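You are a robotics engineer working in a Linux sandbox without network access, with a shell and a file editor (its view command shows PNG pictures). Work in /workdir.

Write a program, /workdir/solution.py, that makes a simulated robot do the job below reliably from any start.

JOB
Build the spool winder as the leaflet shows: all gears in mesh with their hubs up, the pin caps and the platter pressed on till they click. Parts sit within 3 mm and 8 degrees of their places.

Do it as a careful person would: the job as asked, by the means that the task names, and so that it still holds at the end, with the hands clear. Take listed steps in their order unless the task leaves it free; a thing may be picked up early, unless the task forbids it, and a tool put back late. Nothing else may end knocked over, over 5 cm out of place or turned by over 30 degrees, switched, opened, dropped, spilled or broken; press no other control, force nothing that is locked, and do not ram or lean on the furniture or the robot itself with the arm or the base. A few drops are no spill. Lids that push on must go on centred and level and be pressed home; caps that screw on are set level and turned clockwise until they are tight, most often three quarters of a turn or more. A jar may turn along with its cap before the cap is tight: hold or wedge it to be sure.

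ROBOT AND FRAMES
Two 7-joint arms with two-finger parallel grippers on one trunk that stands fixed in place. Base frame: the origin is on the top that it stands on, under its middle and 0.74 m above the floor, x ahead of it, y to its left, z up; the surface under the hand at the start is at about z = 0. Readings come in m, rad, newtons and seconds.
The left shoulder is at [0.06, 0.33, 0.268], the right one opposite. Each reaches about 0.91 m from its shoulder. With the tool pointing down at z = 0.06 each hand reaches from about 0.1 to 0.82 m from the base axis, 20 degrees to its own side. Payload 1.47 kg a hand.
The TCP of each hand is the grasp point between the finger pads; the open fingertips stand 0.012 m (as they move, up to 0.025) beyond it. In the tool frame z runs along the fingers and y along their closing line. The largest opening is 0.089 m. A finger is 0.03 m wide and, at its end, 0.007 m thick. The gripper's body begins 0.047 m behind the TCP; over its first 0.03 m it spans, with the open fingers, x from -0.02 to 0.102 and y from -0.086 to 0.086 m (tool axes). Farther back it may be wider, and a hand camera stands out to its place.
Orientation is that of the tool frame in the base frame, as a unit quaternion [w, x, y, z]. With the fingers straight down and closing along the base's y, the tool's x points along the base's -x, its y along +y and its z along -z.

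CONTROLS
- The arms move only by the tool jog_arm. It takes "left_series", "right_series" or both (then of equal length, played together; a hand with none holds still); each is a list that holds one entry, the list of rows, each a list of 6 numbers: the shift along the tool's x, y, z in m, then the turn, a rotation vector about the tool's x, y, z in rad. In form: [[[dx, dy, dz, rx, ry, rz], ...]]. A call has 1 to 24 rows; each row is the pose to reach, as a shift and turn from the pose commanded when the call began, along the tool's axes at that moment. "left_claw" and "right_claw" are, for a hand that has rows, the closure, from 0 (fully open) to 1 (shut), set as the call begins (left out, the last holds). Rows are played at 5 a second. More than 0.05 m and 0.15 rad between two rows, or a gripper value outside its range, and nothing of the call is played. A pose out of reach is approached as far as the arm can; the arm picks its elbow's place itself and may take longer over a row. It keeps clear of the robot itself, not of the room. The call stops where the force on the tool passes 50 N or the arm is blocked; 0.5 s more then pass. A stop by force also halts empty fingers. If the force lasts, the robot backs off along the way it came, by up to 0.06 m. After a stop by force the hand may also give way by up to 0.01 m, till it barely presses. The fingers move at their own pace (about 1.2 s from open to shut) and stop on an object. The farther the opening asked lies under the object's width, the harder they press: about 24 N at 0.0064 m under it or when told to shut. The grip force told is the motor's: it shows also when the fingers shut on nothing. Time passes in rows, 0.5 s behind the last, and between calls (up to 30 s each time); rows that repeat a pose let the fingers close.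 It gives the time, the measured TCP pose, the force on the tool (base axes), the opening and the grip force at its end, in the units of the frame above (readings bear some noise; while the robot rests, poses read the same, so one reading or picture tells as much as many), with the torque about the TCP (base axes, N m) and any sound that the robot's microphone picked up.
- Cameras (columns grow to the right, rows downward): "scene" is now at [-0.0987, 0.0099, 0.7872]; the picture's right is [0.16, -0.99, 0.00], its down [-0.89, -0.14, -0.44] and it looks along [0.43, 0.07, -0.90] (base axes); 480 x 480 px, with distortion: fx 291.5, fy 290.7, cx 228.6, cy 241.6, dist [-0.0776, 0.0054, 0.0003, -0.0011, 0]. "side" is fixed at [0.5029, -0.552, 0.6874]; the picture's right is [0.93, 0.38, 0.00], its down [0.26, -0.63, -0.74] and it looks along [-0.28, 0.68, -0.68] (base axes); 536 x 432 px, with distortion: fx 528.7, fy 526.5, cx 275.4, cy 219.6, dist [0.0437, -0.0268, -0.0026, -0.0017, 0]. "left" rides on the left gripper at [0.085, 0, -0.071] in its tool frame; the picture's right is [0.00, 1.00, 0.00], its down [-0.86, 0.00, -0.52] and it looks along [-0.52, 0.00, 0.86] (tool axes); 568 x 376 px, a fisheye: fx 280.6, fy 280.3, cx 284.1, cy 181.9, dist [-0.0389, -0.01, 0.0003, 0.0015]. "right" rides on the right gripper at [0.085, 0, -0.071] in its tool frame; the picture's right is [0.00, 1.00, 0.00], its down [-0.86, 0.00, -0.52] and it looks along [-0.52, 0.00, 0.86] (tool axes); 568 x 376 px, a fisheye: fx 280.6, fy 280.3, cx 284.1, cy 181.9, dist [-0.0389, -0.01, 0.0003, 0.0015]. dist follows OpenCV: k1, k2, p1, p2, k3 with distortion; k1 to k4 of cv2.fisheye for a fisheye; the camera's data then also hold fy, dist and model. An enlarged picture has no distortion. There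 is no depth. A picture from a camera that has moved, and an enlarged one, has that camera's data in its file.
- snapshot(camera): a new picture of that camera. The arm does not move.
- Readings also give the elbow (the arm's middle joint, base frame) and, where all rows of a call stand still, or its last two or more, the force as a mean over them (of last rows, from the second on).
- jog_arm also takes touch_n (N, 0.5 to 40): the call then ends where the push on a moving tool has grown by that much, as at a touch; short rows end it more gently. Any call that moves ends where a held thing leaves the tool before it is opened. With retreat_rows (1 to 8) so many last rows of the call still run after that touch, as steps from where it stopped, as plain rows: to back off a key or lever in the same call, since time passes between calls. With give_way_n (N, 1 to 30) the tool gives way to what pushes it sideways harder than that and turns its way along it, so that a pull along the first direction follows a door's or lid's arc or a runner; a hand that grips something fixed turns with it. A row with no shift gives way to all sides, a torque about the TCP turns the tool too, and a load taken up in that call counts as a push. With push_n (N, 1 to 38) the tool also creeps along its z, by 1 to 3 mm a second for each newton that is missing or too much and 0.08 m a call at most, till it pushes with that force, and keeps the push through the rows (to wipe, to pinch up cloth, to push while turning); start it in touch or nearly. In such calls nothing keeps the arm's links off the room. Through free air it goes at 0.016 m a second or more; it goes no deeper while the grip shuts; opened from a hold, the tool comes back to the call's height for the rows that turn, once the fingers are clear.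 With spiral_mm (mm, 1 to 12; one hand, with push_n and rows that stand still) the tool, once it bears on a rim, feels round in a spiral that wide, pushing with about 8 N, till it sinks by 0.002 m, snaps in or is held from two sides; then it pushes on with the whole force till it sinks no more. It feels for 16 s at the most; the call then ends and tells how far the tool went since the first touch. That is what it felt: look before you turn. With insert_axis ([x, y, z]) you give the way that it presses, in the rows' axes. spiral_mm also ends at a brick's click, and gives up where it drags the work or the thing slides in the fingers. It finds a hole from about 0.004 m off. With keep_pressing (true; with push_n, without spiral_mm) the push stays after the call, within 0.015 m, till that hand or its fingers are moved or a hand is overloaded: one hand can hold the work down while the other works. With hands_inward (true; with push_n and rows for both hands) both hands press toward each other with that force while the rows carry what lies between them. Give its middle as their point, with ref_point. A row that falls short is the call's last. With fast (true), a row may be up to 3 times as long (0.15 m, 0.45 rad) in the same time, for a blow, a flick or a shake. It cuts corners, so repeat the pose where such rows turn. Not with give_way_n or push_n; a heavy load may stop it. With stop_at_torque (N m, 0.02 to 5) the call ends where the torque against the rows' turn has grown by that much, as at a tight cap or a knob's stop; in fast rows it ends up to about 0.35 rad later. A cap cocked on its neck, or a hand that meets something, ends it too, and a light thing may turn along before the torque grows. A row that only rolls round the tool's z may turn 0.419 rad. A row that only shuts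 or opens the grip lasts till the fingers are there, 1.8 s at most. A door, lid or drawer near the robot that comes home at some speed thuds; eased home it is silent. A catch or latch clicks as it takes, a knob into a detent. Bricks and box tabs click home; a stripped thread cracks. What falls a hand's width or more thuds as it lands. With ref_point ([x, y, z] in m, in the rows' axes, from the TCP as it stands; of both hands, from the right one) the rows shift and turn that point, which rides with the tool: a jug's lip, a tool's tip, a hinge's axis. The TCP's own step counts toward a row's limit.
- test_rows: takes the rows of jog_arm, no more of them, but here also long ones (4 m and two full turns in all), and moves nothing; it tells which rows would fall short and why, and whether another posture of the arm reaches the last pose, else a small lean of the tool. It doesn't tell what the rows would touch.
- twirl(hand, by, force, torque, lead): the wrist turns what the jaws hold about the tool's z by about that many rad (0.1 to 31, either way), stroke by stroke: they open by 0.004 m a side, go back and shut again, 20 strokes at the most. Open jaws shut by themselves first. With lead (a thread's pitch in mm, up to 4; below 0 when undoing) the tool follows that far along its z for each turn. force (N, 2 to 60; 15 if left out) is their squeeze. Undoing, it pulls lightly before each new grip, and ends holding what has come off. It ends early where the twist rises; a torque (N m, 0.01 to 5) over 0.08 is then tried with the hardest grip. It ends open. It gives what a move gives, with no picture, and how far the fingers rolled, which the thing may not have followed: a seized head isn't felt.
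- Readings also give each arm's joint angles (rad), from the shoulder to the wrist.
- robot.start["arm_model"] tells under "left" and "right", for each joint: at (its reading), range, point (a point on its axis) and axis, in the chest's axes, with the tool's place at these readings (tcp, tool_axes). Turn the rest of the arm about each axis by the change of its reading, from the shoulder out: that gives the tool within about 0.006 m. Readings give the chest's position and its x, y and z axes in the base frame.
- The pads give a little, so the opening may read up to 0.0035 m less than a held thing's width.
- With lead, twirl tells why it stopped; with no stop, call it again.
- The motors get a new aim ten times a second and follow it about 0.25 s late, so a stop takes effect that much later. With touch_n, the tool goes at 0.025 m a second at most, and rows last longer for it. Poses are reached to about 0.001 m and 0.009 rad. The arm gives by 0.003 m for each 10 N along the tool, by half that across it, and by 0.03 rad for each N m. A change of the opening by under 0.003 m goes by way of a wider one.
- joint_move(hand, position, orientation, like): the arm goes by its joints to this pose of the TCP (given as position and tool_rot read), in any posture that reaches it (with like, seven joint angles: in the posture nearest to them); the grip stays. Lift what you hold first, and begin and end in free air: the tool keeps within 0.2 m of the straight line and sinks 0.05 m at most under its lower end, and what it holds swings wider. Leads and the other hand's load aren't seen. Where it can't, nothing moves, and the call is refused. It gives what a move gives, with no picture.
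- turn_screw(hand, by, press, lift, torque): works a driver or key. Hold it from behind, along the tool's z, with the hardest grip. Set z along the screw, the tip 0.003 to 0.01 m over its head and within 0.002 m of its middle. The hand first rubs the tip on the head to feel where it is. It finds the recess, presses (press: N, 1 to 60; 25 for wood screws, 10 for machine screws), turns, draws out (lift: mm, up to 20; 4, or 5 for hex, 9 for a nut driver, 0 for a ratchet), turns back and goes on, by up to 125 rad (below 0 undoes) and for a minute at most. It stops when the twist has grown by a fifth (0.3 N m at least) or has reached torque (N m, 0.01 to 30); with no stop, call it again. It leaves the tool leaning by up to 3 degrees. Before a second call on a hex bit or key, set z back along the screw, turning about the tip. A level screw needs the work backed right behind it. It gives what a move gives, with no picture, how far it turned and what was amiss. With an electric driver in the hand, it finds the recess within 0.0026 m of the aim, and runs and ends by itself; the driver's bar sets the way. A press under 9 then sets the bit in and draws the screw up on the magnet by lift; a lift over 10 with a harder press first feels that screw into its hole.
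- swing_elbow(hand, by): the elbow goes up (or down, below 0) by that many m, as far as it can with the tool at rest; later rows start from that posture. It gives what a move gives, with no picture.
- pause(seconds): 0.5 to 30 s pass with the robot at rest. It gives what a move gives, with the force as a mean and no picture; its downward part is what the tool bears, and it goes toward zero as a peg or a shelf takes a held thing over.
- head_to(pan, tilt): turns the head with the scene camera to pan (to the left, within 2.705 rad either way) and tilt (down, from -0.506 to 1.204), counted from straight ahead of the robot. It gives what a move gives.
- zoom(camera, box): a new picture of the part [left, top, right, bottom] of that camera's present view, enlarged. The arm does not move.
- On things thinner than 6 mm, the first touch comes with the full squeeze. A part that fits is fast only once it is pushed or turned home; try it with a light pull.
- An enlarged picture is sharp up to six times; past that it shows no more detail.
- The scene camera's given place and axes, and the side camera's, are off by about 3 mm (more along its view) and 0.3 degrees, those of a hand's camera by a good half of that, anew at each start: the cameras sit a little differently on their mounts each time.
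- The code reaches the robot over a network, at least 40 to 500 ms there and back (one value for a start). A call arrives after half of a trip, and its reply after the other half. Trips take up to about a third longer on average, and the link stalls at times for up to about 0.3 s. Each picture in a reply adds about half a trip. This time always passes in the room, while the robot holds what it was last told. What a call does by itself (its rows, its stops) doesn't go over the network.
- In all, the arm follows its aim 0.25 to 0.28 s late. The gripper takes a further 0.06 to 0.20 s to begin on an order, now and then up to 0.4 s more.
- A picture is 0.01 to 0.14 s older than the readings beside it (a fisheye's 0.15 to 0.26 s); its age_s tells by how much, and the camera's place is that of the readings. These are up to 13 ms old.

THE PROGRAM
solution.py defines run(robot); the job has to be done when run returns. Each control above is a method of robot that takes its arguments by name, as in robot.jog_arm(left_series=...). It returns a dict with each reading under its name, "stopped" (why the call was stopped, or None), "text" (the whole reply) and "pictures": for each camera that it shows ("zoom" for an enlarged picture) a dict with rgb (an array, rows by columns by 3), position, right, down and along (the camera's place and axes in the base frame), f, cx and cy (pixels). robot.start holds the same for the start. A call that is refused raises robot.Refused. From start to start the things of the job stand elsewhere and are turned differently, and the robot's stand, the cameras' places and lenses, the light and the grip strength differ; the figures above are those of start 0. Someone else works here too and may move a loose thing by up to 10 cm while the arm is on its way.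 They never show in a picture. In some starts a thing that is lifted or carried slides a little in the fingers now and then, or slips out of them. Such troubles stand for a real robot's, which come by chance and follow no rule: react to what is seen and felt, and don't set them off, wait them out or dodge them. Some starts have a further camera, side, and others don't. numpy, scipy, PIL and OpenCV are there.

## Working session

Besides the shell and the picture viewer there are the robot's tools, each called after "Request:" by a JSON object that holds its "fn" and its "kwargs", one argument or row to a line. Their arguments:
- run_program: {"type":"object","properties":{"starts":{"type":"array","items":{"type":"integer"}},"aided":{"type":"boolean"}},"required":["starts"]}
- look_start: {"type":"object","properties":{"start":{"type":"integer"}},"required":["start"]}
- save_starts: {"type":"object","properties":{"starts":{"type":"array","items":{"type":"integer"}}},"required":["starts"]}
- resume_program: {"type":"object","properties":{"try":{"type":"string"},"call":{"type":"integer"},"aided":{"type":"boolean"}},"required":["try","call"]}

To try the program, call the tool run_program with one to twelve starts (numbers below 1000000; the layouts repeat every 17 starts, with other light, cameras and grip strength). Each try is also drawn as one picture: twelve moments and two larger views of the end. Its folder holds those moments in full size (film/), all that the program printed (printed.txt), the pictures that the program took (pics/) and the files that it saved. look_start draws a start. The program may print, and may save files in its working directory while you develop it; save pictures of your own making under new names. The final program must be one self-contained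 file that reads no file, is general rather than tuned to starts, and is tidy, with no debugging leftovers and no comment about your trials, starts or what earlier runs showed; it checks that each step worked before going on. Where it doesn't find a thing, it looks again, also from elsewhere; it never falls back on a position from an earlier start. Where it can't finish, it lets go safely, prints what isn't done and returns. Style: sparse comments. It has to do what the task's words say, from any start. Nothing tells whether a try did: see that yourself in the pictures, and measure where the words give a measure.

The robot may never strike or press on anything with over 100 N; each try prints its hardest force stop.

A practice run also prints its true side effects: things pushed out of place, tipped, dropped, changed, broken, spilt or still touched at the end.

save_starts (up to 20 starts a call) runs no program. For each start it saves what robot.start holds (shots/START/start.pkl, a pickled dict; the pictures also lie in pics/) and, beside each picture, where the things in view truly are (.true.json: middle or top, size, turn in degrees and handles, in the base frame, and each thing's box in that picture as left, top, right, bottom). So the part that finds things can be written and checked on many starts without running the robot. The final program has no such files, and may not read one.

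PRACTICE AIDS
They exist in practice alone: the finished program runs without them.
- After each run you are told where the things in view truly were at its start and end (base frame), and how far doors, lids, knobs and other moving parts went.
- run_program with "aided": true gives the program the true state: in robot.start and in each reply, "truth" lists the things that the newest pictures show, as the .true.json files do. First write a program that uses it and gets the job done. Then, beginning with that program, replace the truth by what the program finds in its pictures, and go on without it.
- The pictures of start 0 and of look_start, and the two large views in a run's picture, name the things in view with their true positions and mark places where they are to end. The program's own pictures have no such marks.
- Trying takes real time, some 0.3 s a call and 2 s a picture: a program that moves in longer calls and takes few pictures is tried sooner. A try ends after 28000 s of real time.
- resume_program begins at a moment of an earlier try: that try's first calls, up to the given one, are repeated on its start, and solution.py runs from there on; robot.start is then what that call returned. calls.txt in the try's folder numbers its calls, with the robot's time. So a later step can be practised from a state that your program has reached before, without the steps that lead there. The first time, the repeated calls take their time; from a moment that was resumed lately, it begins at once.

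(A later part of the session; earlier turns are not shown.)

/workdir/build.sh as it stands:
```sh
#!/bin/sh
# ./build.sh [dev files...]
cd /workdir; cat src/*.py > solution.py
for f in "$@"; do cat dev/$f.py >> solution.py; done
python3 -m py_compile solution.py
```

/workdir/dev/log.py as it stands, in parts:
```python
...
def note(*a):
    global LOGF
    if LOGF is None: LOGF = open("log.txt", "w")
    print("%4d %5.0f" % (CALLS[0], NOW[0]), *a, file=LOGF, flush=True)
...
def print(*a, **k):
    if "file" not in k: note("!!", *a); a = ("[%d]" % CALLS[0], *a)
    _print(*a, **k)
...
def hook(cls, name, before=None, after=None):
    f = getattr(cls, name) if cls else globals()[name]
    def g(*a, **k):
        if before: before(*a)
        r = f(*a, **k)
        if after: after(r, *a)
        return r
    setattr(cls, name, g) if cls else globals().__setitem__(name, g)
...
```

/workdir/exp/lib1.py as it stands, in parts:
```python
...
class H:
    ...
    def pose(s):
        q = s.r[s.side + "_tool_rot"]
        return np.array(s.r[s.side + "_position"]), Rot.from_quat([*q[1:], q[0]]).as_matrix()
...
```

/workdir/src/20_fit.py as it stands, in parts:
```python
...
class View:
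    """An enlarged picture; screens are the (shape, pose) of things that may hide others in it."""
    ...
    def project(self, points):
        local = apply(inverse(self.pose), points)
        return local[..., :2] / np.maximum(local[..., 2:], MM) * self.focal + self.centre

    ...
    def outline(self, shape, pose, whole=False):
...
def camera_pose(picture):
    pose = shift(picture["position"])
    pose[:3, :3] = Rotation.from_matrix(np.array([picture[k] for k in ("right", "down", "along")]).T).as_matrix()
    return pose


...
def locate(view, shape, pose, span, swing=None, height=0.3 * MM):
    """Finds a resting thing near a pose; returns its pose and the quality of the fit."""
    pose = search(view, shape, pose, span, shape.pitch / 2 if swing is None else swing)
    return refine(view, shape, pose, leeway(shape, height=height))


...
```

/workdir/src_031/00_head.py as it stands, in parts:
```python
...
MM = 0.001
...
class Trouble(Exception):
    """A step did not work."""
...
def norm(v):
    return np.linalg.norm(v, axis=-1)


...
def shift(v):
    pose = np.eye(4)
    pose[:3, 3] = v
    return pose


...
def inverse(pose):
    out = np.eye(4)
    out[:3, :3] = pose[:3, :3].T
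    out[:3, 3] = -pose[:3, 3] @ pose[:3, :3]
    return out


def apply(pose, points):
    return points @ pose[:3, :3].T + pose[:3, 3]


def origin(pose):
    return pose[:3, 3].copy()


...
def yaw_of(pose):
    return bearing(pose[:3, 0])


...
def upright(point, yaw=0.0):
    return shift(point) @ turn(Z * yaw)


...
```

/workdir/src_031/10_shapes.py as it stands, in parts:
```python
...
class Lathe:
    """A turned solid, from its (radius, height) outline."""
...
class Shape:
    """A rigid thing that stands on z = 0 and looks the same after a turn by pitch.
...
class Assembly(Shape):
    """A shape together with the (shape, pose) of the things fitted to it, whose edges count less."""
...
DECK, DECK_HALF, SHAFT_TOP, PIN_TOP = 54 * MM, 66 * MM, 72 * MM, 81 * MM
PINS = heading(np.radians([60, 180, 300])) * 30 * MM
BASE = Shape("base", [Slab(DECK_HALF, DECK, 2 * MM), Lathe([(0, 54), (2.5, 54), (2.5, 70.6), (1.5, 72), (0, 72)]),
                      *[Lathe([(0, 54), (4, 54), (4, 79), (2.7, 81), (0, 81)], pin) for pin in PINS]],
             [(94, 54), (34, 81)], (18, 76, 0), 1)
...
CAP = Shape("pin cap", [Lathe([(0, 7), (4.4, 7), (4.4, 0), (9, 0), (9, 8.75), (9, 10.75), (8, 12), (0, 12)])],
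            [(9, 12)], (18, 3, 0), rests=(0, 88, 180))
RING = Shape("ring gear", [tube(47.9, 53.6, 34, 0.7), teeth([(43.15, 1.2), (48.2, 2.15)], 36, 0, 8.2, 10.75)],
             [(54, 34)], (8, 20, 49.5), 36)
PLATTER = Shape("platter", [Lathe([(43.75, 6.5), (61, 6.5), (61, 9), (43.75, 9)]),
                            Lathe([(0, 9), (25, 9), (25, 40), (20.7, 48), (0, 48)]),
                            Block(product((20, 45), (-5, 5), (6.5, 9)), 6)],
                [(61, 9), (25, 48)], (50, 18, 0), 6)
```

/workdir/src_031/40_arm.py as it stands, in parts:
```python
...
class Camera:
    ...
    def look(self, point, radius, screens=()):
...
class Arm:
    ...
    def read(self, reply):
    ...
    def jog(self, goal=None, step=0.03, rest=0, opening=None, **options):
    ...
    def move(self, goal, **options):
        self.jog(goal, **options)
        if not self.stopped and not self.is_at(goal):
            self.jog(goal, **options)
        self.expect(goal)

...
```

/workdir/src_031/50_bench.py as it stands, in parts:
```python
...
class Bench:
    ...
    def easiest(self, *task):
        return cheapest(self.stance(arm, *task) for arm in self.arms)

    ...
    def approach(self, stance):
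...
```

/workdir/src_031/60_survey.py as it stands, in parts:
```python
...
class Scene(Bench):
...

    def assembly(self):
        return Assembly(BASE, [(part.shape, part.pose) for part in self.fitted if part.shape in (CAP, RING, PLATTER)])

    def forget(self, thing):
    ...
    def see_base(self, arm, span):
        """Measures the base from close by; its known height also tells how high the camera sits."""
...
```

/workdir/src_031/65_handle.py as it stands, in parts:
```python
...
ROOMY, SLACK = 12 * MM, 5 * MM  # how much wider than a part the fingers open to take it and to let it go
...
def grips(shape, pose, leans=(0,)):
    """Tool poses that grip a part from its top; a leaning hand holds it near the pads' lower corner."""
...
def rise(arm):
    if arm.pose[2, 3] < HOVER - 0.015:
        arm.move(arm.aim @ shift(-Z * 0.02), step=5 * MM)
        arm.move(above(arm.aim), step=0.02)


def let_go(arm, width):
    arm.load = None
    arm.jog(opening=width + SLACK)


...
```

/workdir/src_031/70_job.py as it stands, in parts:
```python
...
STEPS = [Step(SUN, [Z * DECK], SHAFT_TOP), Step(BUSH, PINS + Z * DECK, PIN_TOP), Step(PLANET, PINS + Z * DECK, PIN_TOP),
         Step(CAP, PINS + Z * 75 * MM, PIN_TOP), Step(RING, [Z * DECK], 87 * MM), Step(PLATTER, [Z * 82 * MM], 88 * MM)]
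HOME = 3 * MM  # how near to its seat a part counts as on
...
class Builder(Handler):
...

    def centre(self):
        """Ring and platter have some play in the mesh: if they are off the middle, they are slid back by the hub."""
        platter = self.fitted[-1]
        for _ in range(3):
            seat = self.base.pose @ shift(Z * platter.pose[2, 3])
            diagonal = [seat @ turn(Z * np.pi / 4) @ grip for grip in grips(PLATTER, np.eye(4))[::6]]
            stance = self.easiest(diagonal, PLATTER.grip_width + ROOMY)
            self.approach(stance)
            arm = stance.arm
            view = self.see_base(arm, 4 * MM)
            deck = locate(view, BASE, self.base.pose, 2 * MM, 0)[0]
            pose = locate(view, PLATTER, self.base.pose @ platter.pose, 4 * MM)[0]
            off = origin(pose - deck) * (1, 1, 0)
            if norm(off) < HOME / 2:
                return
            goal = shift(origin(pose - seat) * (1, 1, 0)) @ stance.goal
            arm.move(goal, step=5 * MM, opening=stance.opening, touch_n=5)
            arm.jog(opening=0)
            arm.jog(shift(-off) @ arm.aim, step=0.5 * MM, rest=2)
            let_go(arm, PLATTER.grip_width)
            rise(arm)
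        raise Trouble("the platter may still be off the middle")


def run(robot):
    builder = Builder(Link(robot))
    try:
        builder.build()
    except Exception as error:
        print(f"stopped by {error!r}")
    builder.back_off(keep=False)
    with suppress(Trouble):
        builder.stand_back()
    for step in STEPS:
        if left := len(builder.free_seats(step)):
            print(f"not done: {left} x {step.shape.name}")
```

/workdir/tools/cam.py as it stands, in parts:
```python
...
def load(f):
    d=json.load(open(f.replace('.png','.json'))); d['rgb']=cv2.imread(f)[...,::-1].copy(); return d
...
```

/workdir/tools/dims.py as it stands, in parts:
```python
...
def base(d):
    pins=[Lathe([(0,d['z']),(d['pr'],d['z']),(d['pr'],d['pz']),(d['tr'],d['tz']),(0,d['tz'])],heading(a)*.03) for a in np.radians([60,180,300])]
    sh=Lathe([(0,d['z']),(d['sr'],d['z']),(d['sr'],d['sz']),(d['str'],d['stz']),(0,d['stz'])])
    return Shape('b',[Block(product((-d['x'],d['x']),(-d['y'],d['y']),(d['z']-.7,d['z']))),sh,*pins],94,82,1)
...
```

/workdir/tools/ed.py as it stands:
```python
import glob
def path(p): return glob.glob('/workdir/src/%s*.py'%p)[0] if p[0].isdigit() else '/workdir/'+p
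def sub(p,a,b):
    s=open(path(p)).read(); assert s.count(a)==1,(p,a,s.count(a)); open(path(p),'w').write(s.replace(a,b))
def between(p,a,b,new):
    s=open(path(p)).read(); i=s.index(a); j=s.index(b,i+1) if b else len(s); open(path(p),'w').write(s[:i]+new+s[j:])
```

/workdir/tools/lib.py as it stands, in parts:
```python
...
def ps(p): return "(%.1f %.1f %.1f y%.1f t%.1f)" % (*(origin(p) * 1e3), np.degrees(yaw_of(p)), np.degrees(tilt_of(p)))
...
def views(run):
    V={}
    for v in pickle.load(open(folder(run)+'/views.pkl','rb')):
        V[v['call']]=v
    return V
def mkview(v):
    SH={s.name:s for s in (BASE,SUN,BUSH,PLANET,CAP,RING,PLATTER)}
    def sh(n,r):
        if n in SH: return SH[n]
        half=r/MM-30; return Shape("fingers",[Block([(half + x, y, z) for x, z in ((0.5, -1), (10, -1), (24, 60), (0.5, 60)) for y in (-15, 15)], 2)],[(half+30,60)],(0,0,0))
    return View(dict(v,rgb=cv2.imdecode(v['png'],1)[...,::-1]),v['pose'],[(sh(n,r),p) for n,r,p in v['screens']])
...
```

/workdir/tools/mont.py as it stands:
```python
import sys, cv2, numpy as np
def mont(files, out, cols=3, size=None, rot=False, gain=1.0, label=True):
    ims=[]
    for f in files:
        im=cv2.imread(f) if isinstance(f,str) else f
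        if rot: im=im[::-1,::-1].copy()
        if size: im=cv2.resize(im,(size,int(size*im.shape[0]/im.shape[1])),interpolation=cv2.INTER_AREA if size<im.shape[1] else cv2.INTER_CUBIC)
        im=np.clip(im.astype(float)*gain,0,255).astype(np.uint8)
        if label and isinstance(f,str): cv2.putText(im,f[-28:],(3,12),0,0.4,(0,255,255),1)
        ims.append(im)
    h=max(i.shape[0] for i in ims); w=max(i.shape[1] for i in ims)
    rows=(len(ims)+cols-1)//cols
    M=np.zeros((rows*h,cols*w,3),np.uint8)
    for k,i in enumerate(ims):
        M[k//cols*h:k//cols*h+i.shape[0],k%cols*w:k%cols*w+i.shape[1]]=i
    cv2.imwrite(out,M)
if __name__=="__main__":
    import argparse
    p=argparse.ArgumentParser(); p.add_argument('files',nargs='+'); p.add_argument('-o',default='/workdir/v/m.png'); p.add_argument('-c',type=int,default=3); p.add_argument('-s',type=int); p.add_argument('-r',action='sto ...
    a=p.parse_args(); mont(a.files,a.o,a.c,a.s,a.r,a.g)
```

```bash
cd /workdir/tools && cat > /tmp/c160.py <<'E'
import sys; sys.path[:0]=['/workdir/tools']
from lib import *
import json
def pic(f):
    p=json.load(open(f[:-4]+'.json')); p['rgb']=cv2.imread(f)[...,::-1]; return View(p,camera_pose(p))
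def draw(im,v,sh,p,col):
    for x in v.outline(sh,p)[1]: cv2.circle(im,tuple(int(round(c*16)) for c in x),6,col,-1,cv2.LINE_AA,4)
E
python3 - <<'E'
exec(open('/tmp/c160.py').read())
F=sorted(glob.glob('/workdir/runs/031_start160/pics/*.png'))[-4:]; ims=[]
for f in F:
    v=pic(f); b=upright([.208,.158,0],np.radians(82))
    d,q=locate(v,BASE,b,8*MM,.04,2*MM)
    p,q2=locate(v,PLATTER,d@shift(Z*.082),4*MM)
    print(f[-12:],origin(v.pose),ps(d),'%.2f'%q,ps(p),'%.2f'%q2,origin(p-d)*1e3)
    im=v.rgb.copy(); draw(im,v,BASE,d,(255,0,255)); draw(im,v,PLATTER,p,(255,255,0)); ims.append(im)
cv2.imwrite('/workdir/v/m.png',np.vstack([np.hstack(ims[:2]),np.hstack(ims[2:])])[...,::-1])
E
```

```text
385_zoom.png [0.16 0.09 0.25] (206.5 155.3 0.0 y81.9 t0.0) 0.18 (206.4 156.1 81.9 y112.2 t0.0) 0.51 [-0.14  0.81 81.85]
395_zoom.png [0.28 0.21 0.24] (208.1 160.2 0.1 y82.6 t0.0) 0.29 (207.6 157.6 82.2 y112.1 t0.0) 0.49 [-0.52 -2.55 82.13]
403_zoom.png [0.27 0.21 0.24] (207.6 158.5 0.4 y82.6 t0.0) 0.29 (207.2 161.2 82.5 y112.1 t0.0) 0.52 [-0.45  2.7  82.11]
412_zoom.png [0.28 0.21 0.24] (207.8 158.5 0.4 y82.6 t0.0) 0.27 (206.3 161.2 82.6 y52.7 t0.0) 0.51 [-1.57  2.66 82.18]
```

View /workdir/v/m.png

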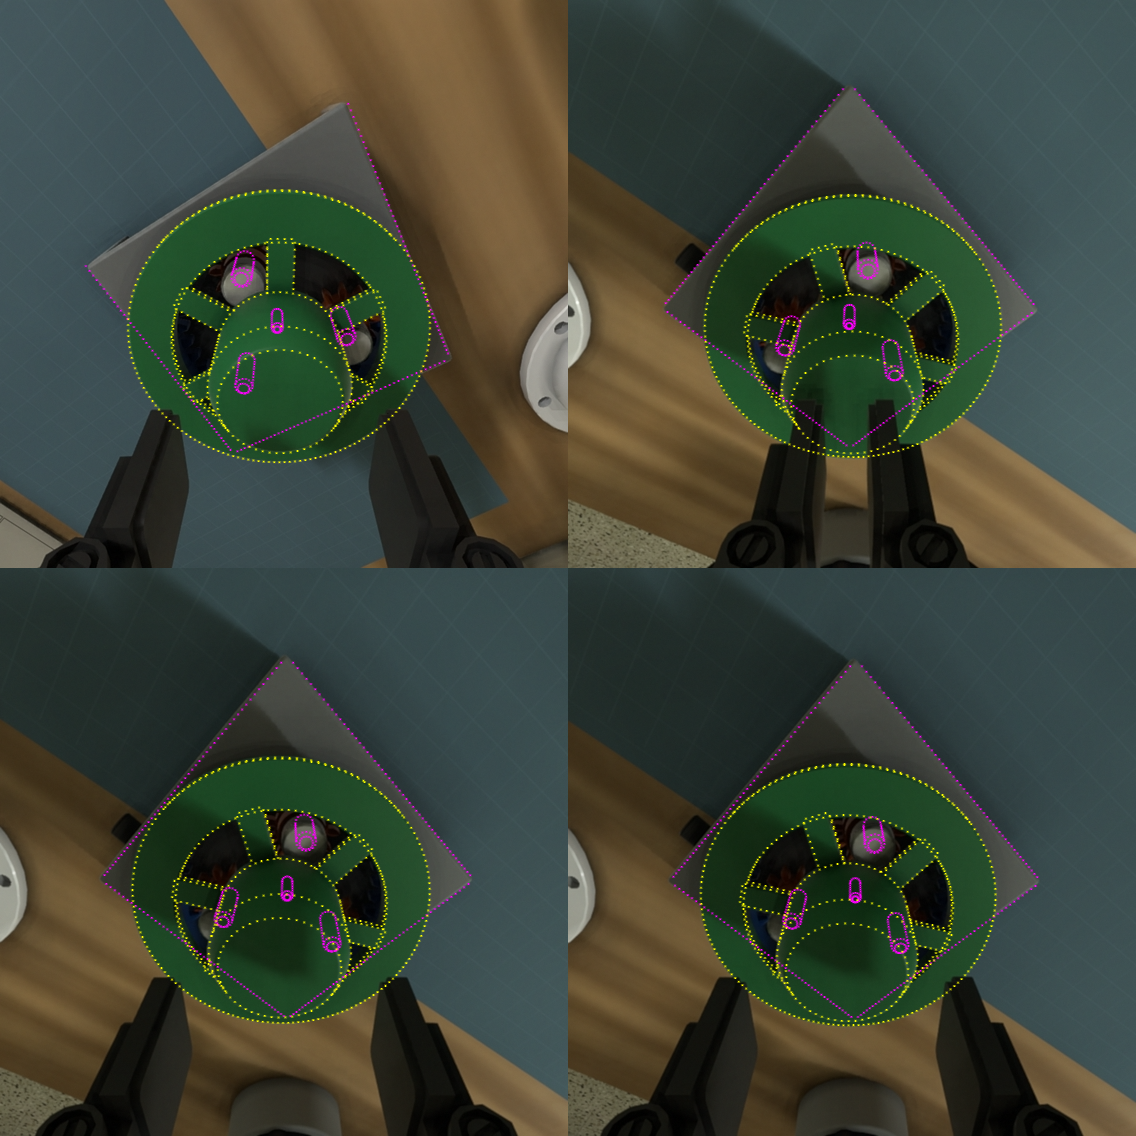

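```bash
cd /workdir/tools && cat > /tmp/ecc.py <<'E'
exec(open('/tmp/c160.py').read())
CAPS=Shape("pin caps",[Lathe(CAP.pieces[0].outline/MM,pin) for pin in PINS],[(39,12)],(0,0,0))
def ecc(view,b,p0):
    fingers=[s for s in view.screens if s[0].name=='fingers']
    deck=locate(view,BASE,b,2*MM,0)[0]
    p,qp=locate(view,PLATTER,p0,4*MM)
    view.screens=fingers+[(PLATTER,p)]
    c,qc=locate(view,CAPS,upright(origin(p)-Z*7*MM,yaw_of(b)),3.5*MM,0,0)
    return origin(p-deck)[:2]*1e3,origin(p-c)[:2]*1e3,qc,p,c
E
python3 - <<'E'
exec(open('/tmp/ecc.py').read())
D=[];ims=[]
for d in sorted(glob.glob('/workdir/runs/02[89]*')+glob.glob('/workdir/runs/030*')):
    V=pickle.load(open(d+'/views.pkl','rb')); out=[]
    for v in V[-2:]:
        view=mkview(v); b=[m for m in v['marks'] if m[0]=='base'][1][1]; view.pose=v['marks'][-1][4]
        p0=[m for m in v['marks'] if m[0]=='platter'][0][1]
        r=ecc(view,b,p0); out.append(r)
        if len(ims)<12:
            im=view.rgb.copy(); draw(im,view,CAPS,r[4],(255,0,255)); x,y=view.project(origin(r[4])).astype(int); ims.append(cv2.resize(im[y-100:y+80,x-120:x+120],None,fx=1.25,fy=1.25))
    D.append([out[0][0]-out[1][0],out[0][1]-out[1][1]])
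    print(d[-3:],'deck',out[0][0].round(1),out[1][0].round(1),'caps',out[0][1].round(1),out[1][1].round(1),'%.2f %.2f'%(out[0][2],out[1][2]))
print(np.sqrt((np.array(D)**2).sum(-1).mean(0)),norm(np.array(D)).max(0))
for f in sorted(glob.glob('/workdir/runs/031_start160/pics/*.png'))[-4:]:
    b=upright([.208,.158,0],np.radians(82)); print(ecc(pic(f),b,b@upright(Z*.082,.52))[1:3])
cv2.imwrite('/workdir/v/m.png',np.vstack([np.hstack(ims[k:k+4]) for k in(0,4,8)])[...,::-1])
E
```

```text
119 deck [1.1 0.5] [0.6 0.4] caps [1. 1.] [0.7 0.5] 0.52 0.51
120 deck [-1.1  1.3] [-0.8  0.4] caps [-0.8  0.4] [-1.1  0.6] 0.57 0.55
121 deck [0.6 0.4] [0.9 0.4] caps [0.4 0.5] [0.6 0.3] 0.54 0.49
122 deck [-1.7 -0.9] [-0.8  0.2] caps [-1.5 -1.1] [-0.7  0.1] 0.48 0.43
123 deck [ 2.  -0.3] [0.6 1.1] caps [ 2.2 -0.5] [0.8 1. ] 0.58 0.54
124 deck [ 0.4 -0.4] [ 0.4 -0.1] caps [ 0.3 -0.2] [0.3 0. ] 0.50 0.49
125 deck [-0.2 -0.7] [-0.1 -0.3] caps [-0.1  0. ] [-0.2 -0.1] 0.64 0.58
126 deck [0.4 1. ] [0.1 0.7] caps [0.1 0.6] [-0.2  0.6] 0.55 0.50
127 deck [ 0.  -0.1] [-0.1 -0.2] caps [-0.1 -0.1] [-0.2 -0.2] 0.51 0.46
128 deck [0.5 1.3] [0.6 0.4] caps [0.5 1.2] [0.4 0.5] 0.64 0.52
129 deck [ 0.6 -0. ] [0.4 0.1] caps [0.5 0.3] [0.6 0.2] 0.53 0.57
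130 deck [ 0.1 -0.8] [-0.3 -1.1] caps [-0.  -0.3] [-0.1 -1.3] 0.58 0.53
131 deck [-0.  -0.7] [-0.1 -1.3] caps [-0.4  0.2] [-0.3 -1.3] 0.60 0.56
132 deck [0.2 0.1] [0.5 0.1] caps [ 0.2 -0.3] [ 0.4 -0.2] 0.58 0.58
133 deck [ 1.6 -0.7] [-0.1 -0.8] caps [-0.2  0.3] [-0.1 -0.6] 0.46 0.50
134 deck [1.5 0.8] [-0.2 -0.2] caps [-0.   0.1] [-0.4 -0.5] 0.59 0.44
135 deck [ 1.6 -1.1] [0.4 1. ] caps [ 1.5 -0.9] [0.3 1.1] 0.57 0.55
136 deck [-0.1 -0.5] [0.2 0.3] caps [0.5 0.3] [0.3 0.4] 0.56 0.55
137 deck [0.  2.5] [-0.  0.] caps [0.1 0.3] [-0.2 -0. ] 0.60 0.54
138 deck [-0.2 -1.6] [ 0.3 -1.4] caps [-0.2 -1.1] [ 0.2 -1.5] 0.61 0.43
139 deck [ 0.1 -1.3] [ 0.2 -1.1] caps [ 0.  -0.9] [ 0.2 -1. ] 0.59 0.56
140 deck [0.8 1.6] [ 1.1 -0.4] caps [0.7 0.5] [ 0.9 -0.4] 0.64 0.55
141 deck [ 1.7 -1.2] [ 1.3 -0.6] caps [ 1.6 -1. ] [ 1.4 -0.3] 0.52 0.54
142 deck [-0.3  0.7] [-0.2  0.4] caps [-0.3  1.4] [-0.4  0.4] 0.60 0.52
143 deck [1.  0.5] [0.1 0.3] caps [0.7 0.3] [-0.2  0.3] 0.52 0.51
144 deck [0.1 0.9] [0.4 0.4] caps [0.4 0. ] [ 0.  -1.9] 0.56 0.47
145 deck [0.3 0.6] [ 0.1 -0.3] caps [0.3 0.6] [0.1 0.1] 0.63 0.57
146 deck [ 1.7 -0. ] [0.3 1.1] caps [1.8 0.1] [0.4 1.2] 0.67 0.59
147 deck [ 0.4 -0.5] [ 0.4 -0.9] caps [0.1 0.1] [ 0.1 -0.8] 0.60 0.46
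148 deck [0.3 0.1] [ 0.3 -0.8] caps [-0.3 -0.3] [ 0.1 -0.8] 0.55 0.52
149 deck [ 0.3 -0.2] [ 0.2 -0.3] caps [ 0.6 -0.1] [ 0.6 -0.2] 0.49 0.54
150 deck [-1.   2.1] [-0.5  0. ] caps [-0.1  0.6] [-0.4  0.1] 0.54 0.49
151 deck [1.9 0.3] [0.8 0. ] caps [1.8 0. ] [ 0.7 -0.1] 0.51 0.48
152 deck [-0.5  0.2] [ 0.2 -0.4] caps [-0.3  0.1] [-0.  -0.5] 0.58 0.57
153 deck [ 0.4 -0.2] [-0.6 -0.3] caps [0.5 0.2] [-0.7 -0.2] 0.46 0.56
154 deck [ 1.5 -0.5] [1.1 0.4] caps [0.5 0.7] [1.  0.5] 0.46 0.53
[1.16 0.97] [2.53 2.37]
(array([ 0.03, -1.2 ]), np.float64(0.5928128505778794))
(array([ 0.13, -1.65]), np.float64(0.443055950710049))
(array([0.1 , 2.36]), np.float64(0.38652711366210707))
(array([-0.73,  1.54]), np.float64(0.3641746840059547))
```

View /workdir/v/m.png

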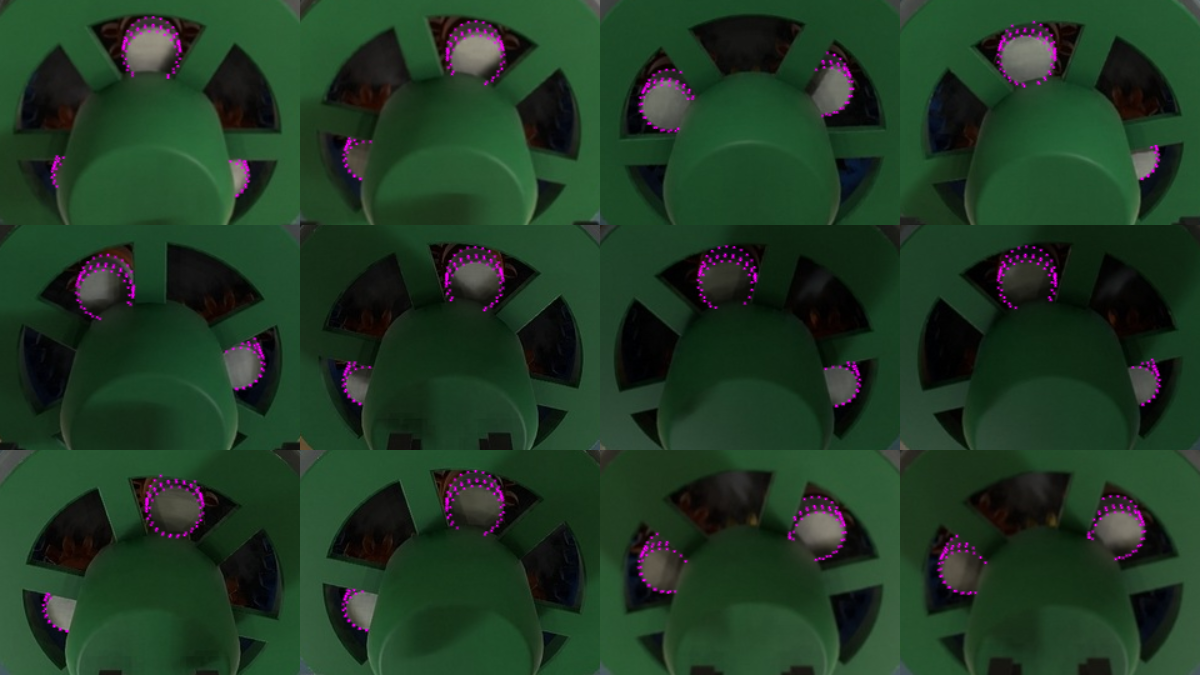

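```bash
cd /workdir/tools && python3 - <<'E'
exec(open('/tmp/c160.py').read())
def capped(outline,step):
    s=Shape("capped",[BASE.pieces[0]]+[Lathe(outline,pin) for pin in PINS],[(94,54),(39,87)],(0,0,0),1); s.step=step*MM; return s
full=CAP.pieces[0].outline/MM+(0,75)
S={'full':capped(full,2.5),'plain':capped([(0,75),(9,75),(9,86),(0,86)],2.5),'bevel':capped([(0,75),(9,75),(9,85.75),(8,87),(0,87)],2.5)}
def ecc(view,b,p0):
    fingers=[s for s in view.screens if s[0].name=='fingers']
    deck=locate(view,BASE,b,2*MM,0)[0]
    p,qp=locate(view,PLATTER,p0,4*MM)
    view.screens=fingers+[(PLATTER,p)]
    return [origin(p-deck)[:2]*1e3]+[origin(p-locate(view,s,upright(origin(p)*(1,1,0),yaw_of(b)),4*MM,0.01)[0])[:2]*1e3 for s in S.values()]
D=[]
for d in sorted(glob.glob('/workdir/runs/02[89]*')+glob.glob('/workdir/runs/030*')):
    V=pickle.load(open(d+'/views.pkl','rb')); out=[]
    k=min(i for i,v in enumerate(V) if [m[0] for m in v['marks']].count('platter')==1 and v['marks'][0][0]=='base' and v['marks'][-1][1][2,3]>.07)
    for v in V[k:k+2]:
        view=mkview(v); b=[m for m in v['marks'] if m[0]=='base'][1][1]; view.pose=v['marks'][-1][4]
        p0=[m for m in v['marks'] if m[0]=='platter'][0][1].copy(); p0[2,3]=.082
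        out.append(ecc(view,b,p0))
    D.append(np.subtract(*out))
    if norm(D[-1]).max()>.8 or len(V)-k>2: print(d[-3:],len(V)-k,np.round(out[0],1).tolist(),np.round(out[1],1).tolist())
print(np.sqrt((np.array(D)**2).sum(-1).mean(0)),norm(np.array(D)).max(0))
for f in sorted(glob.glob('/workdir/runs/031_start160/pics/*.png'))[-4:]:
    b=upright([.208,.158,0],np.radians(82)); print(np.round(ecc(pic(f),b,b@upright(Z*.082,.52)),1).tolist())
E
```

```text
120 2 [[-1.1, 1.0], [-0.9, 0.4], [-0.9, 0.6], [-0.9, 0.4]] [[-0.7, 0.2], [-0.7, 0.2], [-0.7, 0.2], [-0.7, 0.2]]
122 4 [[1.4, -0.2], [1.4, -0.0], [1.4, -0.0], [1.4, -0.0]] [[1.4, -0.3], [1.5, -0.4], [1.4, -0.3], [1.5, -0.4]]
123 3 [[1.5, -0.1], [1.4, -0.1], [1.4, -0.0], [1.3, -0.1]] [[2.0, -0.4], [2.0, -0.4], [2.0, -0.4], [2.0, -0.4]]
131 2 [[-0.0, -0.8], [-0.3, 0.1], [-0.3, 0.1], [-0.3, 0.1]] [[-0.1, -1.3], [-0.2, -1.3], [-0.2, -1.3], [-0.2, -1.3]]
133 3 [[0.5, 1.7], [1.9, -0.1], [1.9, -0.0], [1.9, -0.1]] [[1.6, -0.7], [1.6, -0.7], [1.6, -0.7], [1.6, -0.7]]
134 2 [[1.2, 0.6], [0.2, -0.0], [0.1, 0.0], [0.2, -0.0]] [[-0.2, -0.2], [-0.3, -0.2], [-0.2, -0.2], [-0.3, -0.2]]
135 3 [[1.2, -0.4], [1.2, -0.4], [1.2, -0.4], [1.2, -0.4]] [[1.6, -1.1], [1.5, -1.1], [1.6, -1.1], [1.5, -1.1]]
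136 2 [[-0.1, -0.5], [0.5, 0.3], [0.5, 0.2], [0.5, 0.3]] [[0.2, 0.3], [0.2, 0.3], [0.2, 0.3], [0.2, 0.3]]
137 2 [[0.1, 2.3], [0.1, 0.2], [0.1, 0.4], [0.1, 0.3]] [[-0.0, -0.0], [-0.1, -0.0], [-0.1, -0.0], [-0.1, -0.0]]
140 2 [[0.8, 1.2], [0.8, 0.3], [0.9, 0.4], [0.8, 0.3]] [[1.1, -0.4], [1.1, -0.4], [1.1, -0.4], [1.1, -0.4]]
141 3 [[1.6, -0.5], [1.0, -0.7], [1.0, -0.7], [0.9, -0.7]] [[1.7, -1.2], [1.7, -1.2], [1.7, -1.2], [1.7, -1.2]]
145 2 [[0.3, 0.7], [0.3, 0.7], [0.3, 0.7], [0.3, 0.7]] [[0.1, -0.3], [0.1, -0.2], [0.1, -0.2], [0.1, -0.2]]
146 3 [[1.0, 2.6], [1.5, 0.3], [1.5, 0.2], [1.5, 0.3]] [[1.7, -0.1], [1.8, -0.0], [1.8, -0.0], [1.8, -0.0]]
147 2 [[0.4, -0.5], [0.4, 0.0], [0.4, -0.1], [0.4, -0.0]] [[0.4, -0.9], [0.3, -0.9], [0.4, -0.9], [0.4, -0.9]]
148 2 [[0.5, -0.0], [-0.4, -0.3], [-0.4, -0.3], [-0.4, -0.3]] [[0.3, -0.8], [0.2, -0.8], [0.2, -0.8], [0.2, -0.8]]
150 2 [[-1.0, 1.5], [-0.2, 0.3], [-0.3, 0.5], [-0.2, 0.4]] [[-0.5, -0.0], [-0.5, -0.0], [-0.5, 0.0], [-0.5, 0.0]]
151 3 [[3.2, 1.8], [2.4, 0.6], [2.6, 0.7], [2.5, 0.6]] [[1.9, 0.3], [1.9, 0.2], [1.9, 0.3], [1.9, 0.2]]
153 2 [[-0.1, -0.7], [0.6, -0.0], [0.2, -0.3], [0.6, -0.0]] [[-0.5, -0.3], [-0.6, -0.3], [-0.6, -0.3], [-0.6, -0.3]]
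154 3 [[1.5, 1.7], [1.7, -0.7], [1.7, -0.5], [1.7, -0.6]] [[1.5, -0.5], [1.5, -0.5], [1.5, -0.5], [1.5, -0.5]]
[1.13 0.61 0.61 0.62] [2.79 1.38 1.4  1.39]
[[-0.1, 0.8], [0.1, -1.4], [0.1, -1.5], [0.1, -1.4]]
[[-0.6, -2.7], [-0.4, -1.1], [-0.6, -2.6], [-0.6, -2.6]]
[[-0.4, 2.7], [-0.4, 2.7], [-0.6, 1.2], [-0.6, 1.2]]
[[-1.8, 1.0], [-1.8, 1.0], [-1.8, 1.0], [-1.8, 1.0]]
```

```bash
cd /workdir/tools && python3 - <<'E'
from ed import *
sub('60','''    def assembly(self):
        return Assembly(BASE, [(part.shape, part.pose) for part in self.fitted if part.shape in (CAP, RING, PLATTER)])
''','''    def assembly(self, kinds=(CAP, RING, PLATTER)):
        return Assembly(BASE, [(part.shape, part.pose) for part in self.fitted if part.shape in kinds])
''')
between('70','    def centre(self):','\n\ndef run(robot)','''    def eccentricity(self, arm):
        """How far the platter is off the middle of the deck and of the caps that show through its windows."""
        view = self.look(arm.camera, apply(self.base.pose, Z * DECK), 0.1)
        platter = locate(view, PLATTER, self.base.pose @ self.fitted[-1].pose, 4 * MM)[0]
        deck = locate(view, self.assembly([CAP]), self.base.pose, 4 * MM, 0.01)[0]
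        return origin(platter - deck) * (1, 1, 0)

    def centre(self):
        """Ring and platter have some play in the mesh: if they are off the middle, they are slid back by the hub."""
        for _ in range(3):
            diagonal = self.base.pose @ upright(STEPS[-1].seats[0], np.pi / 4)
            stance = self.easiest([diagonal @ grip for grip in grips(PLATTER, np.eye(4))[::6]], PLATTER.grip_width + ROOMY)
            arm, planned = stance.arm, self.base.pose
            self.approach(stance)
            self.see_base(arm, 8 * MM)
            if norm(self.eccentricity(arm)) < HOME / 2:
                return
            arm.move(self.base.pose @ inverse(planned) @ stance.goal, step=5 * MM, opening=stance.opening, touch_n=5)
            try:
                arm.jog(opening=0, rest=1)
                for _ in range(5):
                    off = self.eccentricity(arm)
                    if norm(off) < HOME / 5:
                        break
                    arm.jog(shift(-0.7 * off) @ arm.aim, step=0.5 * MM, rest=2)
            finally:
                let_go(arm, PLATTER.grip_width)
            rise(arm)
        raise Trouble("the platter may still be off the middle")
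''')
sub('70','''            stance = self.easiest([diagonal @ grip for grip in grips(PLATTER, np.eye(4))[::6]], PLATTER.grip_width + ROOMY)
''','''            goals = [diagonal @ grip for grip in grips(PLATTER, np.eye(4))[::6]]
            stance = self.easiest(goals, PLATTER.grip_width + ROOMY)
''')
E
cat > /workdir/dev/shove.py <<'E'

def true_ecc():
    T = SPY[0].truth or []
    P = [t["centre"] for t in T if t["name"] == "spool platter"]; C = [t["centre"] for t in T if t["name"] == "pin cap"]; B = [t for t in T if t["name"] == "winder base"]
    return ((np.array(P[0]) - np.mean(C, 0))[:2] * 1e3 if P and len(C) == 3 else "?", P and P[0], B and (B[0]["centre"][:2], B[0]["yaw"]))
hook(Builder, "eccentricity", None, lambda r, s, arm: note("== ecc", arm.side[0], "held" if arm.pose[2, 3] < .14 else "high", r[:2] * 1e3, *true_ecc()))
_centre = Builder.centre
def centre(s):
    _centre(s)
    for k in range(3):
        diagonal = s.base.pose @ upright(STEPS[-1].seats[0], np.pi / 4)
        stance = s.easiest([diagonal @ g for g in grips(PLATTER, np.eye(4))[::6]], PLATTER.grip_width + ROOMY)
        arm = stance.arm; s.approach(stance)
        arm.move(stance.goal, step=5 * MM, opening=stance.opening, touch_n=5); arm.jog(opening=0)
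        way = s.base.pose[:3, :3] @ PINS[k] / 30 * (5 if k < 2 else -4)
        note("== shove", way * 1e3)
        arm.jog(shift(way) @ arm.aim, step=.5 * MM, rest=2); let_go(arm, PLATTER.grip_width); rise(arm)
        try: _centre(s)
        except Trouble as e: print(e)
Builder.centre = centre
E
cd /workdir; ./build.sh log shove
```

```text
(no output)
```

Request:
{"fn": "run_program", "kwargs": {
  "starts": [160,144,141,151,139,137],
  "aided": true
}}

```text
start 160: the program ran to its end; ended at 730 s after 459 calls; force stops 0; side effects: none; picture: runs/032_start160/film.png
truly, at the start (base frame, m): winder base middle [0.209, 0.162, 0.041], turned 172.0 degrees; sun gear middle [0.311, -0.259, 0.01], turned -169.0 degrees; bronze bush middle [0.372, 0.028, 0.01], turned -141.0 degrees; planet gear middle [0.084, -0.01, 0.01], turned -15.0 degrees; bronze bush middle [0.298, -0.208, 0.01], turned -114.0 degrees; planet gear middle [0.311, 0.0, 0.01], turned 81.0 degrees; bronze bush middle [0.388, 0.166, 0.01], turned 119.0 degrees; planet gear middle [0.331, 0.189, 0.01], turned -144.0 degrees; ring gear middle [0.241, 0.37, 0.017], turned 127.0 degrees; pin cap middle [0.332, -0.164, 0.006], turned 99.0 degrees; pin cap middle [0.094, 0.153, 0.006], turned 103.0 degrees; pin cap middle [0.229, 0.021, 0.006], turned -133.0 degrees; spool platter middle [0.398, 0.294, 0.024], turned 90.0 degrees; spool winder leaflet middle [0.592, 0.111, 0.133], turned -90.0 degrees; radio module middle [0.353, -0.332, 0.019], turned -96.0 degrees
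truly, at the end (base frame, m): winder base middle [0.209, 0.163, 0.041], turned 172.0 degrees; sun gear middle [0.208, 0.158, 0.064], turned -108.0 degrees; bronze bush middle [0.204, 0.128, 0.064], turned 179.0 degrees; planet gear middle [0.185, 0.175, 0.064], turned -131.0 degrees; bronze bush middle [0.185, 0.176, 0.064], turned -148.0 degrees; planet gear middle [0.204, 0.129, 0.064], turned -137.0 degrees; bronze bush middle [0.235, 0.169, 0.064], turned 97.0 degrees; planet gear middle [0.235, 0.169, 0.064], turned -131.0 degrees; ring gear middle [0.208, 0.158, 0.071], turned 175.0 degrees; pin cap middle [0.204, 0.128, 0.08], turned -105.0 degrees; pin cap middle [0.184, 0.176, 0.08], turned -113.0 degrees; pin cap middle [0.236, 0.169, 0.08], turned -171.0 degrees; spool platter middle [0.208, 0.158, 0.106], turned -8.0 degrees
[459] calls 459 time 729.6 cpu 110 MB 197

start 144: the program ran to its end; ended at 703 s after 538 calls; force stops 0; side effects: none; picture: runs/032_start144/film.png
truly, at the start (base frame, m): winder base middle [0.226, 0.372, 0.041], turned -150.0 degrees; sun gear middle [0.064, 0.144, 0.01], turned 164.0 degrees; bronze bush middle [0.405, 0.082, 0.01], turned 6.0 degrees; planet gear middle [0.365, 0.197, 0.01], turned -80.0 degrees; bronze bush middle [0.358, 0.291, 0.01], turned -25.0 degrees; planet gear middle [0.442, 0.267, 0.01], turned 167.0 degrees; bronze bush middle [0.515, 0.357, 0.01], turned -53.0 degrees; planet gear middle [0.175, 0.083, 0.01], turned 138.0 degrees; ring gear middle [0.232, 0.582, 0.017], turned 21.0 degrees; pin cap middle [0.264, 0.203, 0.006], turned -28.0 degrees; pin cap middle [0.475, 0.175, 0.006], turned 9.0 degrees; pin cap middle [0.428, 0.157, 0.006], turned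 126.0 degrees; spool platter middle [0.435, 0.505, 0.024], turned 107.0 degrees; radio module middle [0.403, -0.082, 0.019], turned -96.0 degrees; spool winder leaflet middle [0.65, 0.381, 0.133], turned -90.0 degrees; relay middle [0.403, -0.139, 0.012], turned -83.0 degrees
truly, at the end (base frame, m): winder base middle [0.225, 0.373, 0.041], turned -150.0 degrees; sun gear middle [0.228, 0.368, 0.064], turned -47.0 degrees; bronze bush middle [0.243, 0.394, 0.064], turned 166.0 degrees; planet gear middle [0.242, 0.394, 0.064], turned 2.0 degrees; bronze bush middle [0.198, 0.368, 0.064], turned 20.0 degrees; planet gear middle [0.242, 0.343, 0.064], turned 59.0 degrees; bronze bush middle [0.242, 0.343, 0.064], turned -179.0 degrees; planet gear middle [0.198, 0.369, 0.064], turned 90.0 degrees; ring gear middle [0.228, 0.369, 0.071], turned 5.0 degrees; pin cap middle [0.198, 0.369, 0.08], turned 167.0 degrees; pin cap middle [0.243, 0.394, 0.08], turned 38.0 degrees; pin cap middle [0.243, 0.342, 0.08], turned -174.0 degrees; spool platter middle [0.228, 0.369, 0.106], turned 89.0 degrees
[247] planet gear: the planet gear is no longer where it was
[538] calls 538 time 703.4 cpu 103 MB 270

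start 141: the program ran to its end; ended at 768 s after 527 calls; force stops 0; side effects: none; picture: runs/032_start141/film.png
truly, at the start (base frame, m): winder base middle [0.394, 0.329, 0.041], turned -82.0 degrees; sun gear middle [0.386, 0.135, 0.01], turned 166.0 degrees; bronze bush middle [0.356, 0.074, 0.01], turned 100.0 degrees; planet gear middle [0.268, 0.318, 0.01], turned 76.0 degrees; bronze bush middle [0.233, 0.148, 0.01], turned 69.0 degrees; planet gear middle [0.181, 0.171, 0.01], turned -77.0 degrees; bronze bush middle [0.32, 0.107, 0.01], turned 53.0 degrees; planet gear middle [0.452, 0.039, 0.01], turned 40.0 degrees; ring gear middle [0.084, 0.493, 0.017], turned 129.0 degrees; pin cap middle [0.168, 0.263, 0.006], turned -96.0 degrees; pin cap middle [0.083, 0.176, 0.006], turned 58.0 degrees; pin cap middle [0.285, 0.151, 0.006], turned -71.0 degrees; spool platter middle [0.36, 0.529, 0.024], turned 164.0 degrees; spool winder leaflet middle [0.592, 0.311, 0.133], turned -90.0 degrees; radio module middle [0.353, -0.132, 0.019], turned -96.0 degrees; relay middle [0.353, -0.189, 0.012], turned -83.0 degrees
truly, at the end (base frame, m): winder base middle [0.394, 0.329, 0.041], turned -81.0 degrees; sun gear middle [0.399, 0.33, 0.064], turned -160.0 degrees; bronze bush middle [0.388, 0.302, 0.064], turned 50.0 degrees; planet gear middle [0.381, 0.353, 0.064], turned 164.0 degrees; bronze bush middle [0.428, 0.334, 0.064], turned 105.0 degrees; planet gear middle [0.428, 0.334, 0.064], turned -82.0 degrees; bronze bush middle [0.38, 0.353, 0.064], turned 121.0 degrees; planet gear middle [0.388, 0.302, 0.064], turned 133.0 degrees; ring gear middle [0.399, 0.33, 0.071], turned 74.0 degrees; pin cap middle [0.388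, 0.302, 0.08], turned -86.0 degrees; pin cap middle [0.38, 0.353, 0.08], turned 52.0 degrees; pin cap middle [0.428, 0.335, 0.08], turned 41.0 degrees; spool platter middle [0.399, 0.33, 0.106], turned 99.0 degrees
[60] bush: the bush is no longer where it was
[233] planet gear: the planet gear did not go on
[257] planet gear: the planet gear did not go on
[527] calls 527 time 768.5 cpu 131 MB 285

start 151: the program ran to its end; ended at 665 s after 376 calls; force stops 0; side effects: none; picture: runs/032_start151/film.png
truly, at the start (base frame, m): winder base middle [0.203, 0.172, 0.041], turned -149.0 degrees; sun gear middle [0.309, -0.048, 0.01], turned -27.0 degrees; bronze bush middle [0.514, -0.114, 0.01], turned -14.0 degrees; planet gear middle [0.475, -0.028, 0.01], turned 114.0 degrees; bronze bush middle [0.297, 0.03, 0.01], turned -13.0 degrees; planet gear middle [0.435, 0.066, 0.01], turned -36.0 degrees; bronze bush middle [0.224, -0.022, 0.01], turned 148.0 degrees; planet gear middle [0.352, -0.183, 0.01], turned -3.0 degrees; ring gear middle [0.209, 0.371, 0.017], turned 121.0 degrees; pin cap middle [0.355, 0.099, 0.006], turned 41.0 degrees; pin cap middle [0.231, 0.019, 0.006], turned -138.0 degrees; pin cap middle [0.153, -0.047, 0.006], turned 26.0 degrees; spool platter middle [0.424, 0.368, 0.024], turned 140.0 degrees; radio module middle [0.403, -0.282, 0.019], turned -96.0 degrees; spool winder leaflet middle [0.642, 0.161, 0.133], turned -90.0 degrees; relay middle [0.403, -0.339, 0.012], turned -83.0 degrees
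truly, at the end (base frame, m): winder base middle [0.203, 0.173, 0.041], turned -149.0 degrees; sun gear middle [0.205, 0.169, 0.064], turned -75.0 degrees; bronze bush middle [0.221, 0.143, 0.064], turned -43.0 degrees; planet gear middle [0.221, 0.143, 0.064], turned -179.0 degrees; bronze bush middle [0.176, 0.167, 0.064], turned 50.0 degrees; planet gear middle [0.176, 0.168, 0.064], turned -146.0 degrees; bronze bush middle [0.22, 0.194, 0.064], turned 131.0 degrees; planet gear middle [0.22, 0.194, 0.064], turned 119.0 degrees; ring gear middle [0.206, 0.169, 0.071], turned 77.0 degrees; pin cap middle [0.221, 0.143, 0.08], turned -168.0 degrees; pin cap middle [0.176, 0.168, 0.08], turned -108.0 degrees; pin cap middle [0.22, 0.195, 0.08], turned -124.0 degrees; spool platter middle [0.206, 0.169, 0.106], turned -28.0 degrees
[376] calls 376 time 664.4 cpu 95 MB 244

start 139: the program ran to its end; ended at 544 s after 382 calls; force stops 0; side effects: none; picture: runs/032_start139/film.png
truly, at the start (base frame, m): winder base middle [0.145, -0.087, 0.041], turned 172.0 degrees; sun gear middle [0.575, -0.157, 0.01], turned -114.0 degrees; bronze bush middle [0.393, 0.054, 0.01], turned -136.0 degrees; planet gear middle [0.335, 0.203, 0.01], turned -61.0 degrees; bronze bush middle [0.235, 0.116, 0.01], turned 161.0 degrees; planet gear middle [0.395, -0.214, 0.01], turned -137.0 degrees; bronze bush middle [0.241, -0.265, 0.01], turned -67.0 degrees; planet gear middle [0.325, -0.019, 0.01], turned -161.0 degrees; ring gear middle [0.274, 0.346, 0.017], turned 145.0 degrees; pin cap middle [0.379, 0.091, 0.006], turned -35.0 degrees; pin cap middle [0.433, 0.065, 0.006], turned -35.0 degrees; pin cap middle [0.452, 0.006, 0.006],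 turned -146.0 degrees; spool platter middle [0.444, 0.323, 0.024], turned 162.0 degrees; spool winder leaflet middle [0.647, 0.106, 0.133], turned -88.0 degrees; radio module middle [0.403, -0.332, 0.019], turned -96.0 degrees; relay middle [0.403, -0.389, 0.012], turned -83.0 degrees
truly, at the end (base frame, m): winder base middle [0.145, -0.088, 0.041], turned 172.0 degrees; sun gear middle [0.144, -0.093, 0.064], turned -27.0 degrees; bronze bush middle [0.14, -0.122, 0.064], turned -176.0 degrees; planet gear middle [0.121, -0.075, 0.064], turned -152.0 degrees; bronze bush middle [0.121, -0.075, 0.064], turned 49.0 degrees; planet gear middle [0.171, -0.082, 0.064], turned 118.0 degrees; bronze bush middle [0.172, -0.082, 0.064], turned -151.0 degrees; planet gear middle [0.14, -0.122, 0.064], turned -126.0 degrees; ring gear middle [0.144, -0.092, 0.071], turned 119.0 degrees; pin cap middle [0.121, -0.074, 0.08], turned -133.0 degrees; pin cap middle [0.14, -0.122, 0.08], turned 16.0 degrees; pin cap middle [0.172, -0.082, 0.08], turned -161.0 degrees; spool platter middle [0.144, -0.092, 0.106], turned 113.0 degrees
[189] pin cap: the pin cap is no longer where it was
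[382] calls 382 time 543.7 cpu 93 MB 210

start 137: the program ran to its end; ended at 745 s after 429 calls; force stops 0; side effects: none; picture: runs/032_start137/film.png
truly, at the start (base frame, m): winder base middle [0.377, 0.386, 0.041], turned 5.0 degrees; sun gear middle [0.414, 0.105, 0.01], turned 70.0 degrees; bronze bush middle [0.392, 0.181, 0.01], turned 150.0 degrees; planet gear middle [0.112, 0.121, 0.01], turned -112.0 degrees; bronze bush middle [0.21, 0.322, 0.01], turned 104.0 degrees; planet gear middle [0.495, 0.34, 0.01], turned 22.0 degrees; bronze bush middle [0.212, 0.354, 0.01], turned 127.0 degrees; planet gear middle [0.456, 0.233, 0.01], turned 5.0 degrees; ring gear middle [0.165, 0.486, 0.017], turned -38.0 degrees; pin cap middle [0.173, 0.212, 0.006], turned -63.0 degrees; pin cap middle [0.31, 0.147, 0.006], turned -5.0 degrees; pin cap middle [0.279, 0.096, 0.006], turned 142.0 degrees; spool platter middle [0.369, 0.588, 0.024], turned -61.0 degrees; radio module middle [0.403, -0.082, 0.019], turned -96.0 degrees; relay middle [0.403, -0.139, 0.012], turned -83.0 degrees; blade fuse middle [0.403, -0.199, 0.014], turned -90.0 degrees
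truly, at the end (base frame, m): winder base middle [0.378, 0.386, 0.041], turned 5.0 degrees; sun gear middle [0.377, 0.391, 0.064], turned 89.0 degrees; bronze bush middle [0.375, 0.42, 0.064], turned 122.0 degrees; planet gear middle [0.354, 0.374, 0.064], turned -63.0 degrees; bronze bush middle [0.353, 0.374, 0.064], turned 112.0 degrees; planet gear middle [0.404, 0.378, 0.064], turned 119.0 degrees; bronze bush middle [0.405, 0.378, 0.064], turned 13.0 degrees; planet gear middle [0.375, 0.42, 0.064], turned -158.0 degrees; ring gear middle [0.378, 0.391, 0.071], turned 37.0 degrees; pin cap middle [0.353, 0.373, 0.08], turned 31.0 degrees; pin cap middle [0.375, 0.42, 0.08], turned -15.0 degrees; pin cap middle [0.405, 0.378, 0.08], turned -170.0 degrees; spool platter middle [0.378, 0.391, 0.106], turned -116.0 degrees
[429] calls 429 time 744.5 cpu 112 MB 327
```

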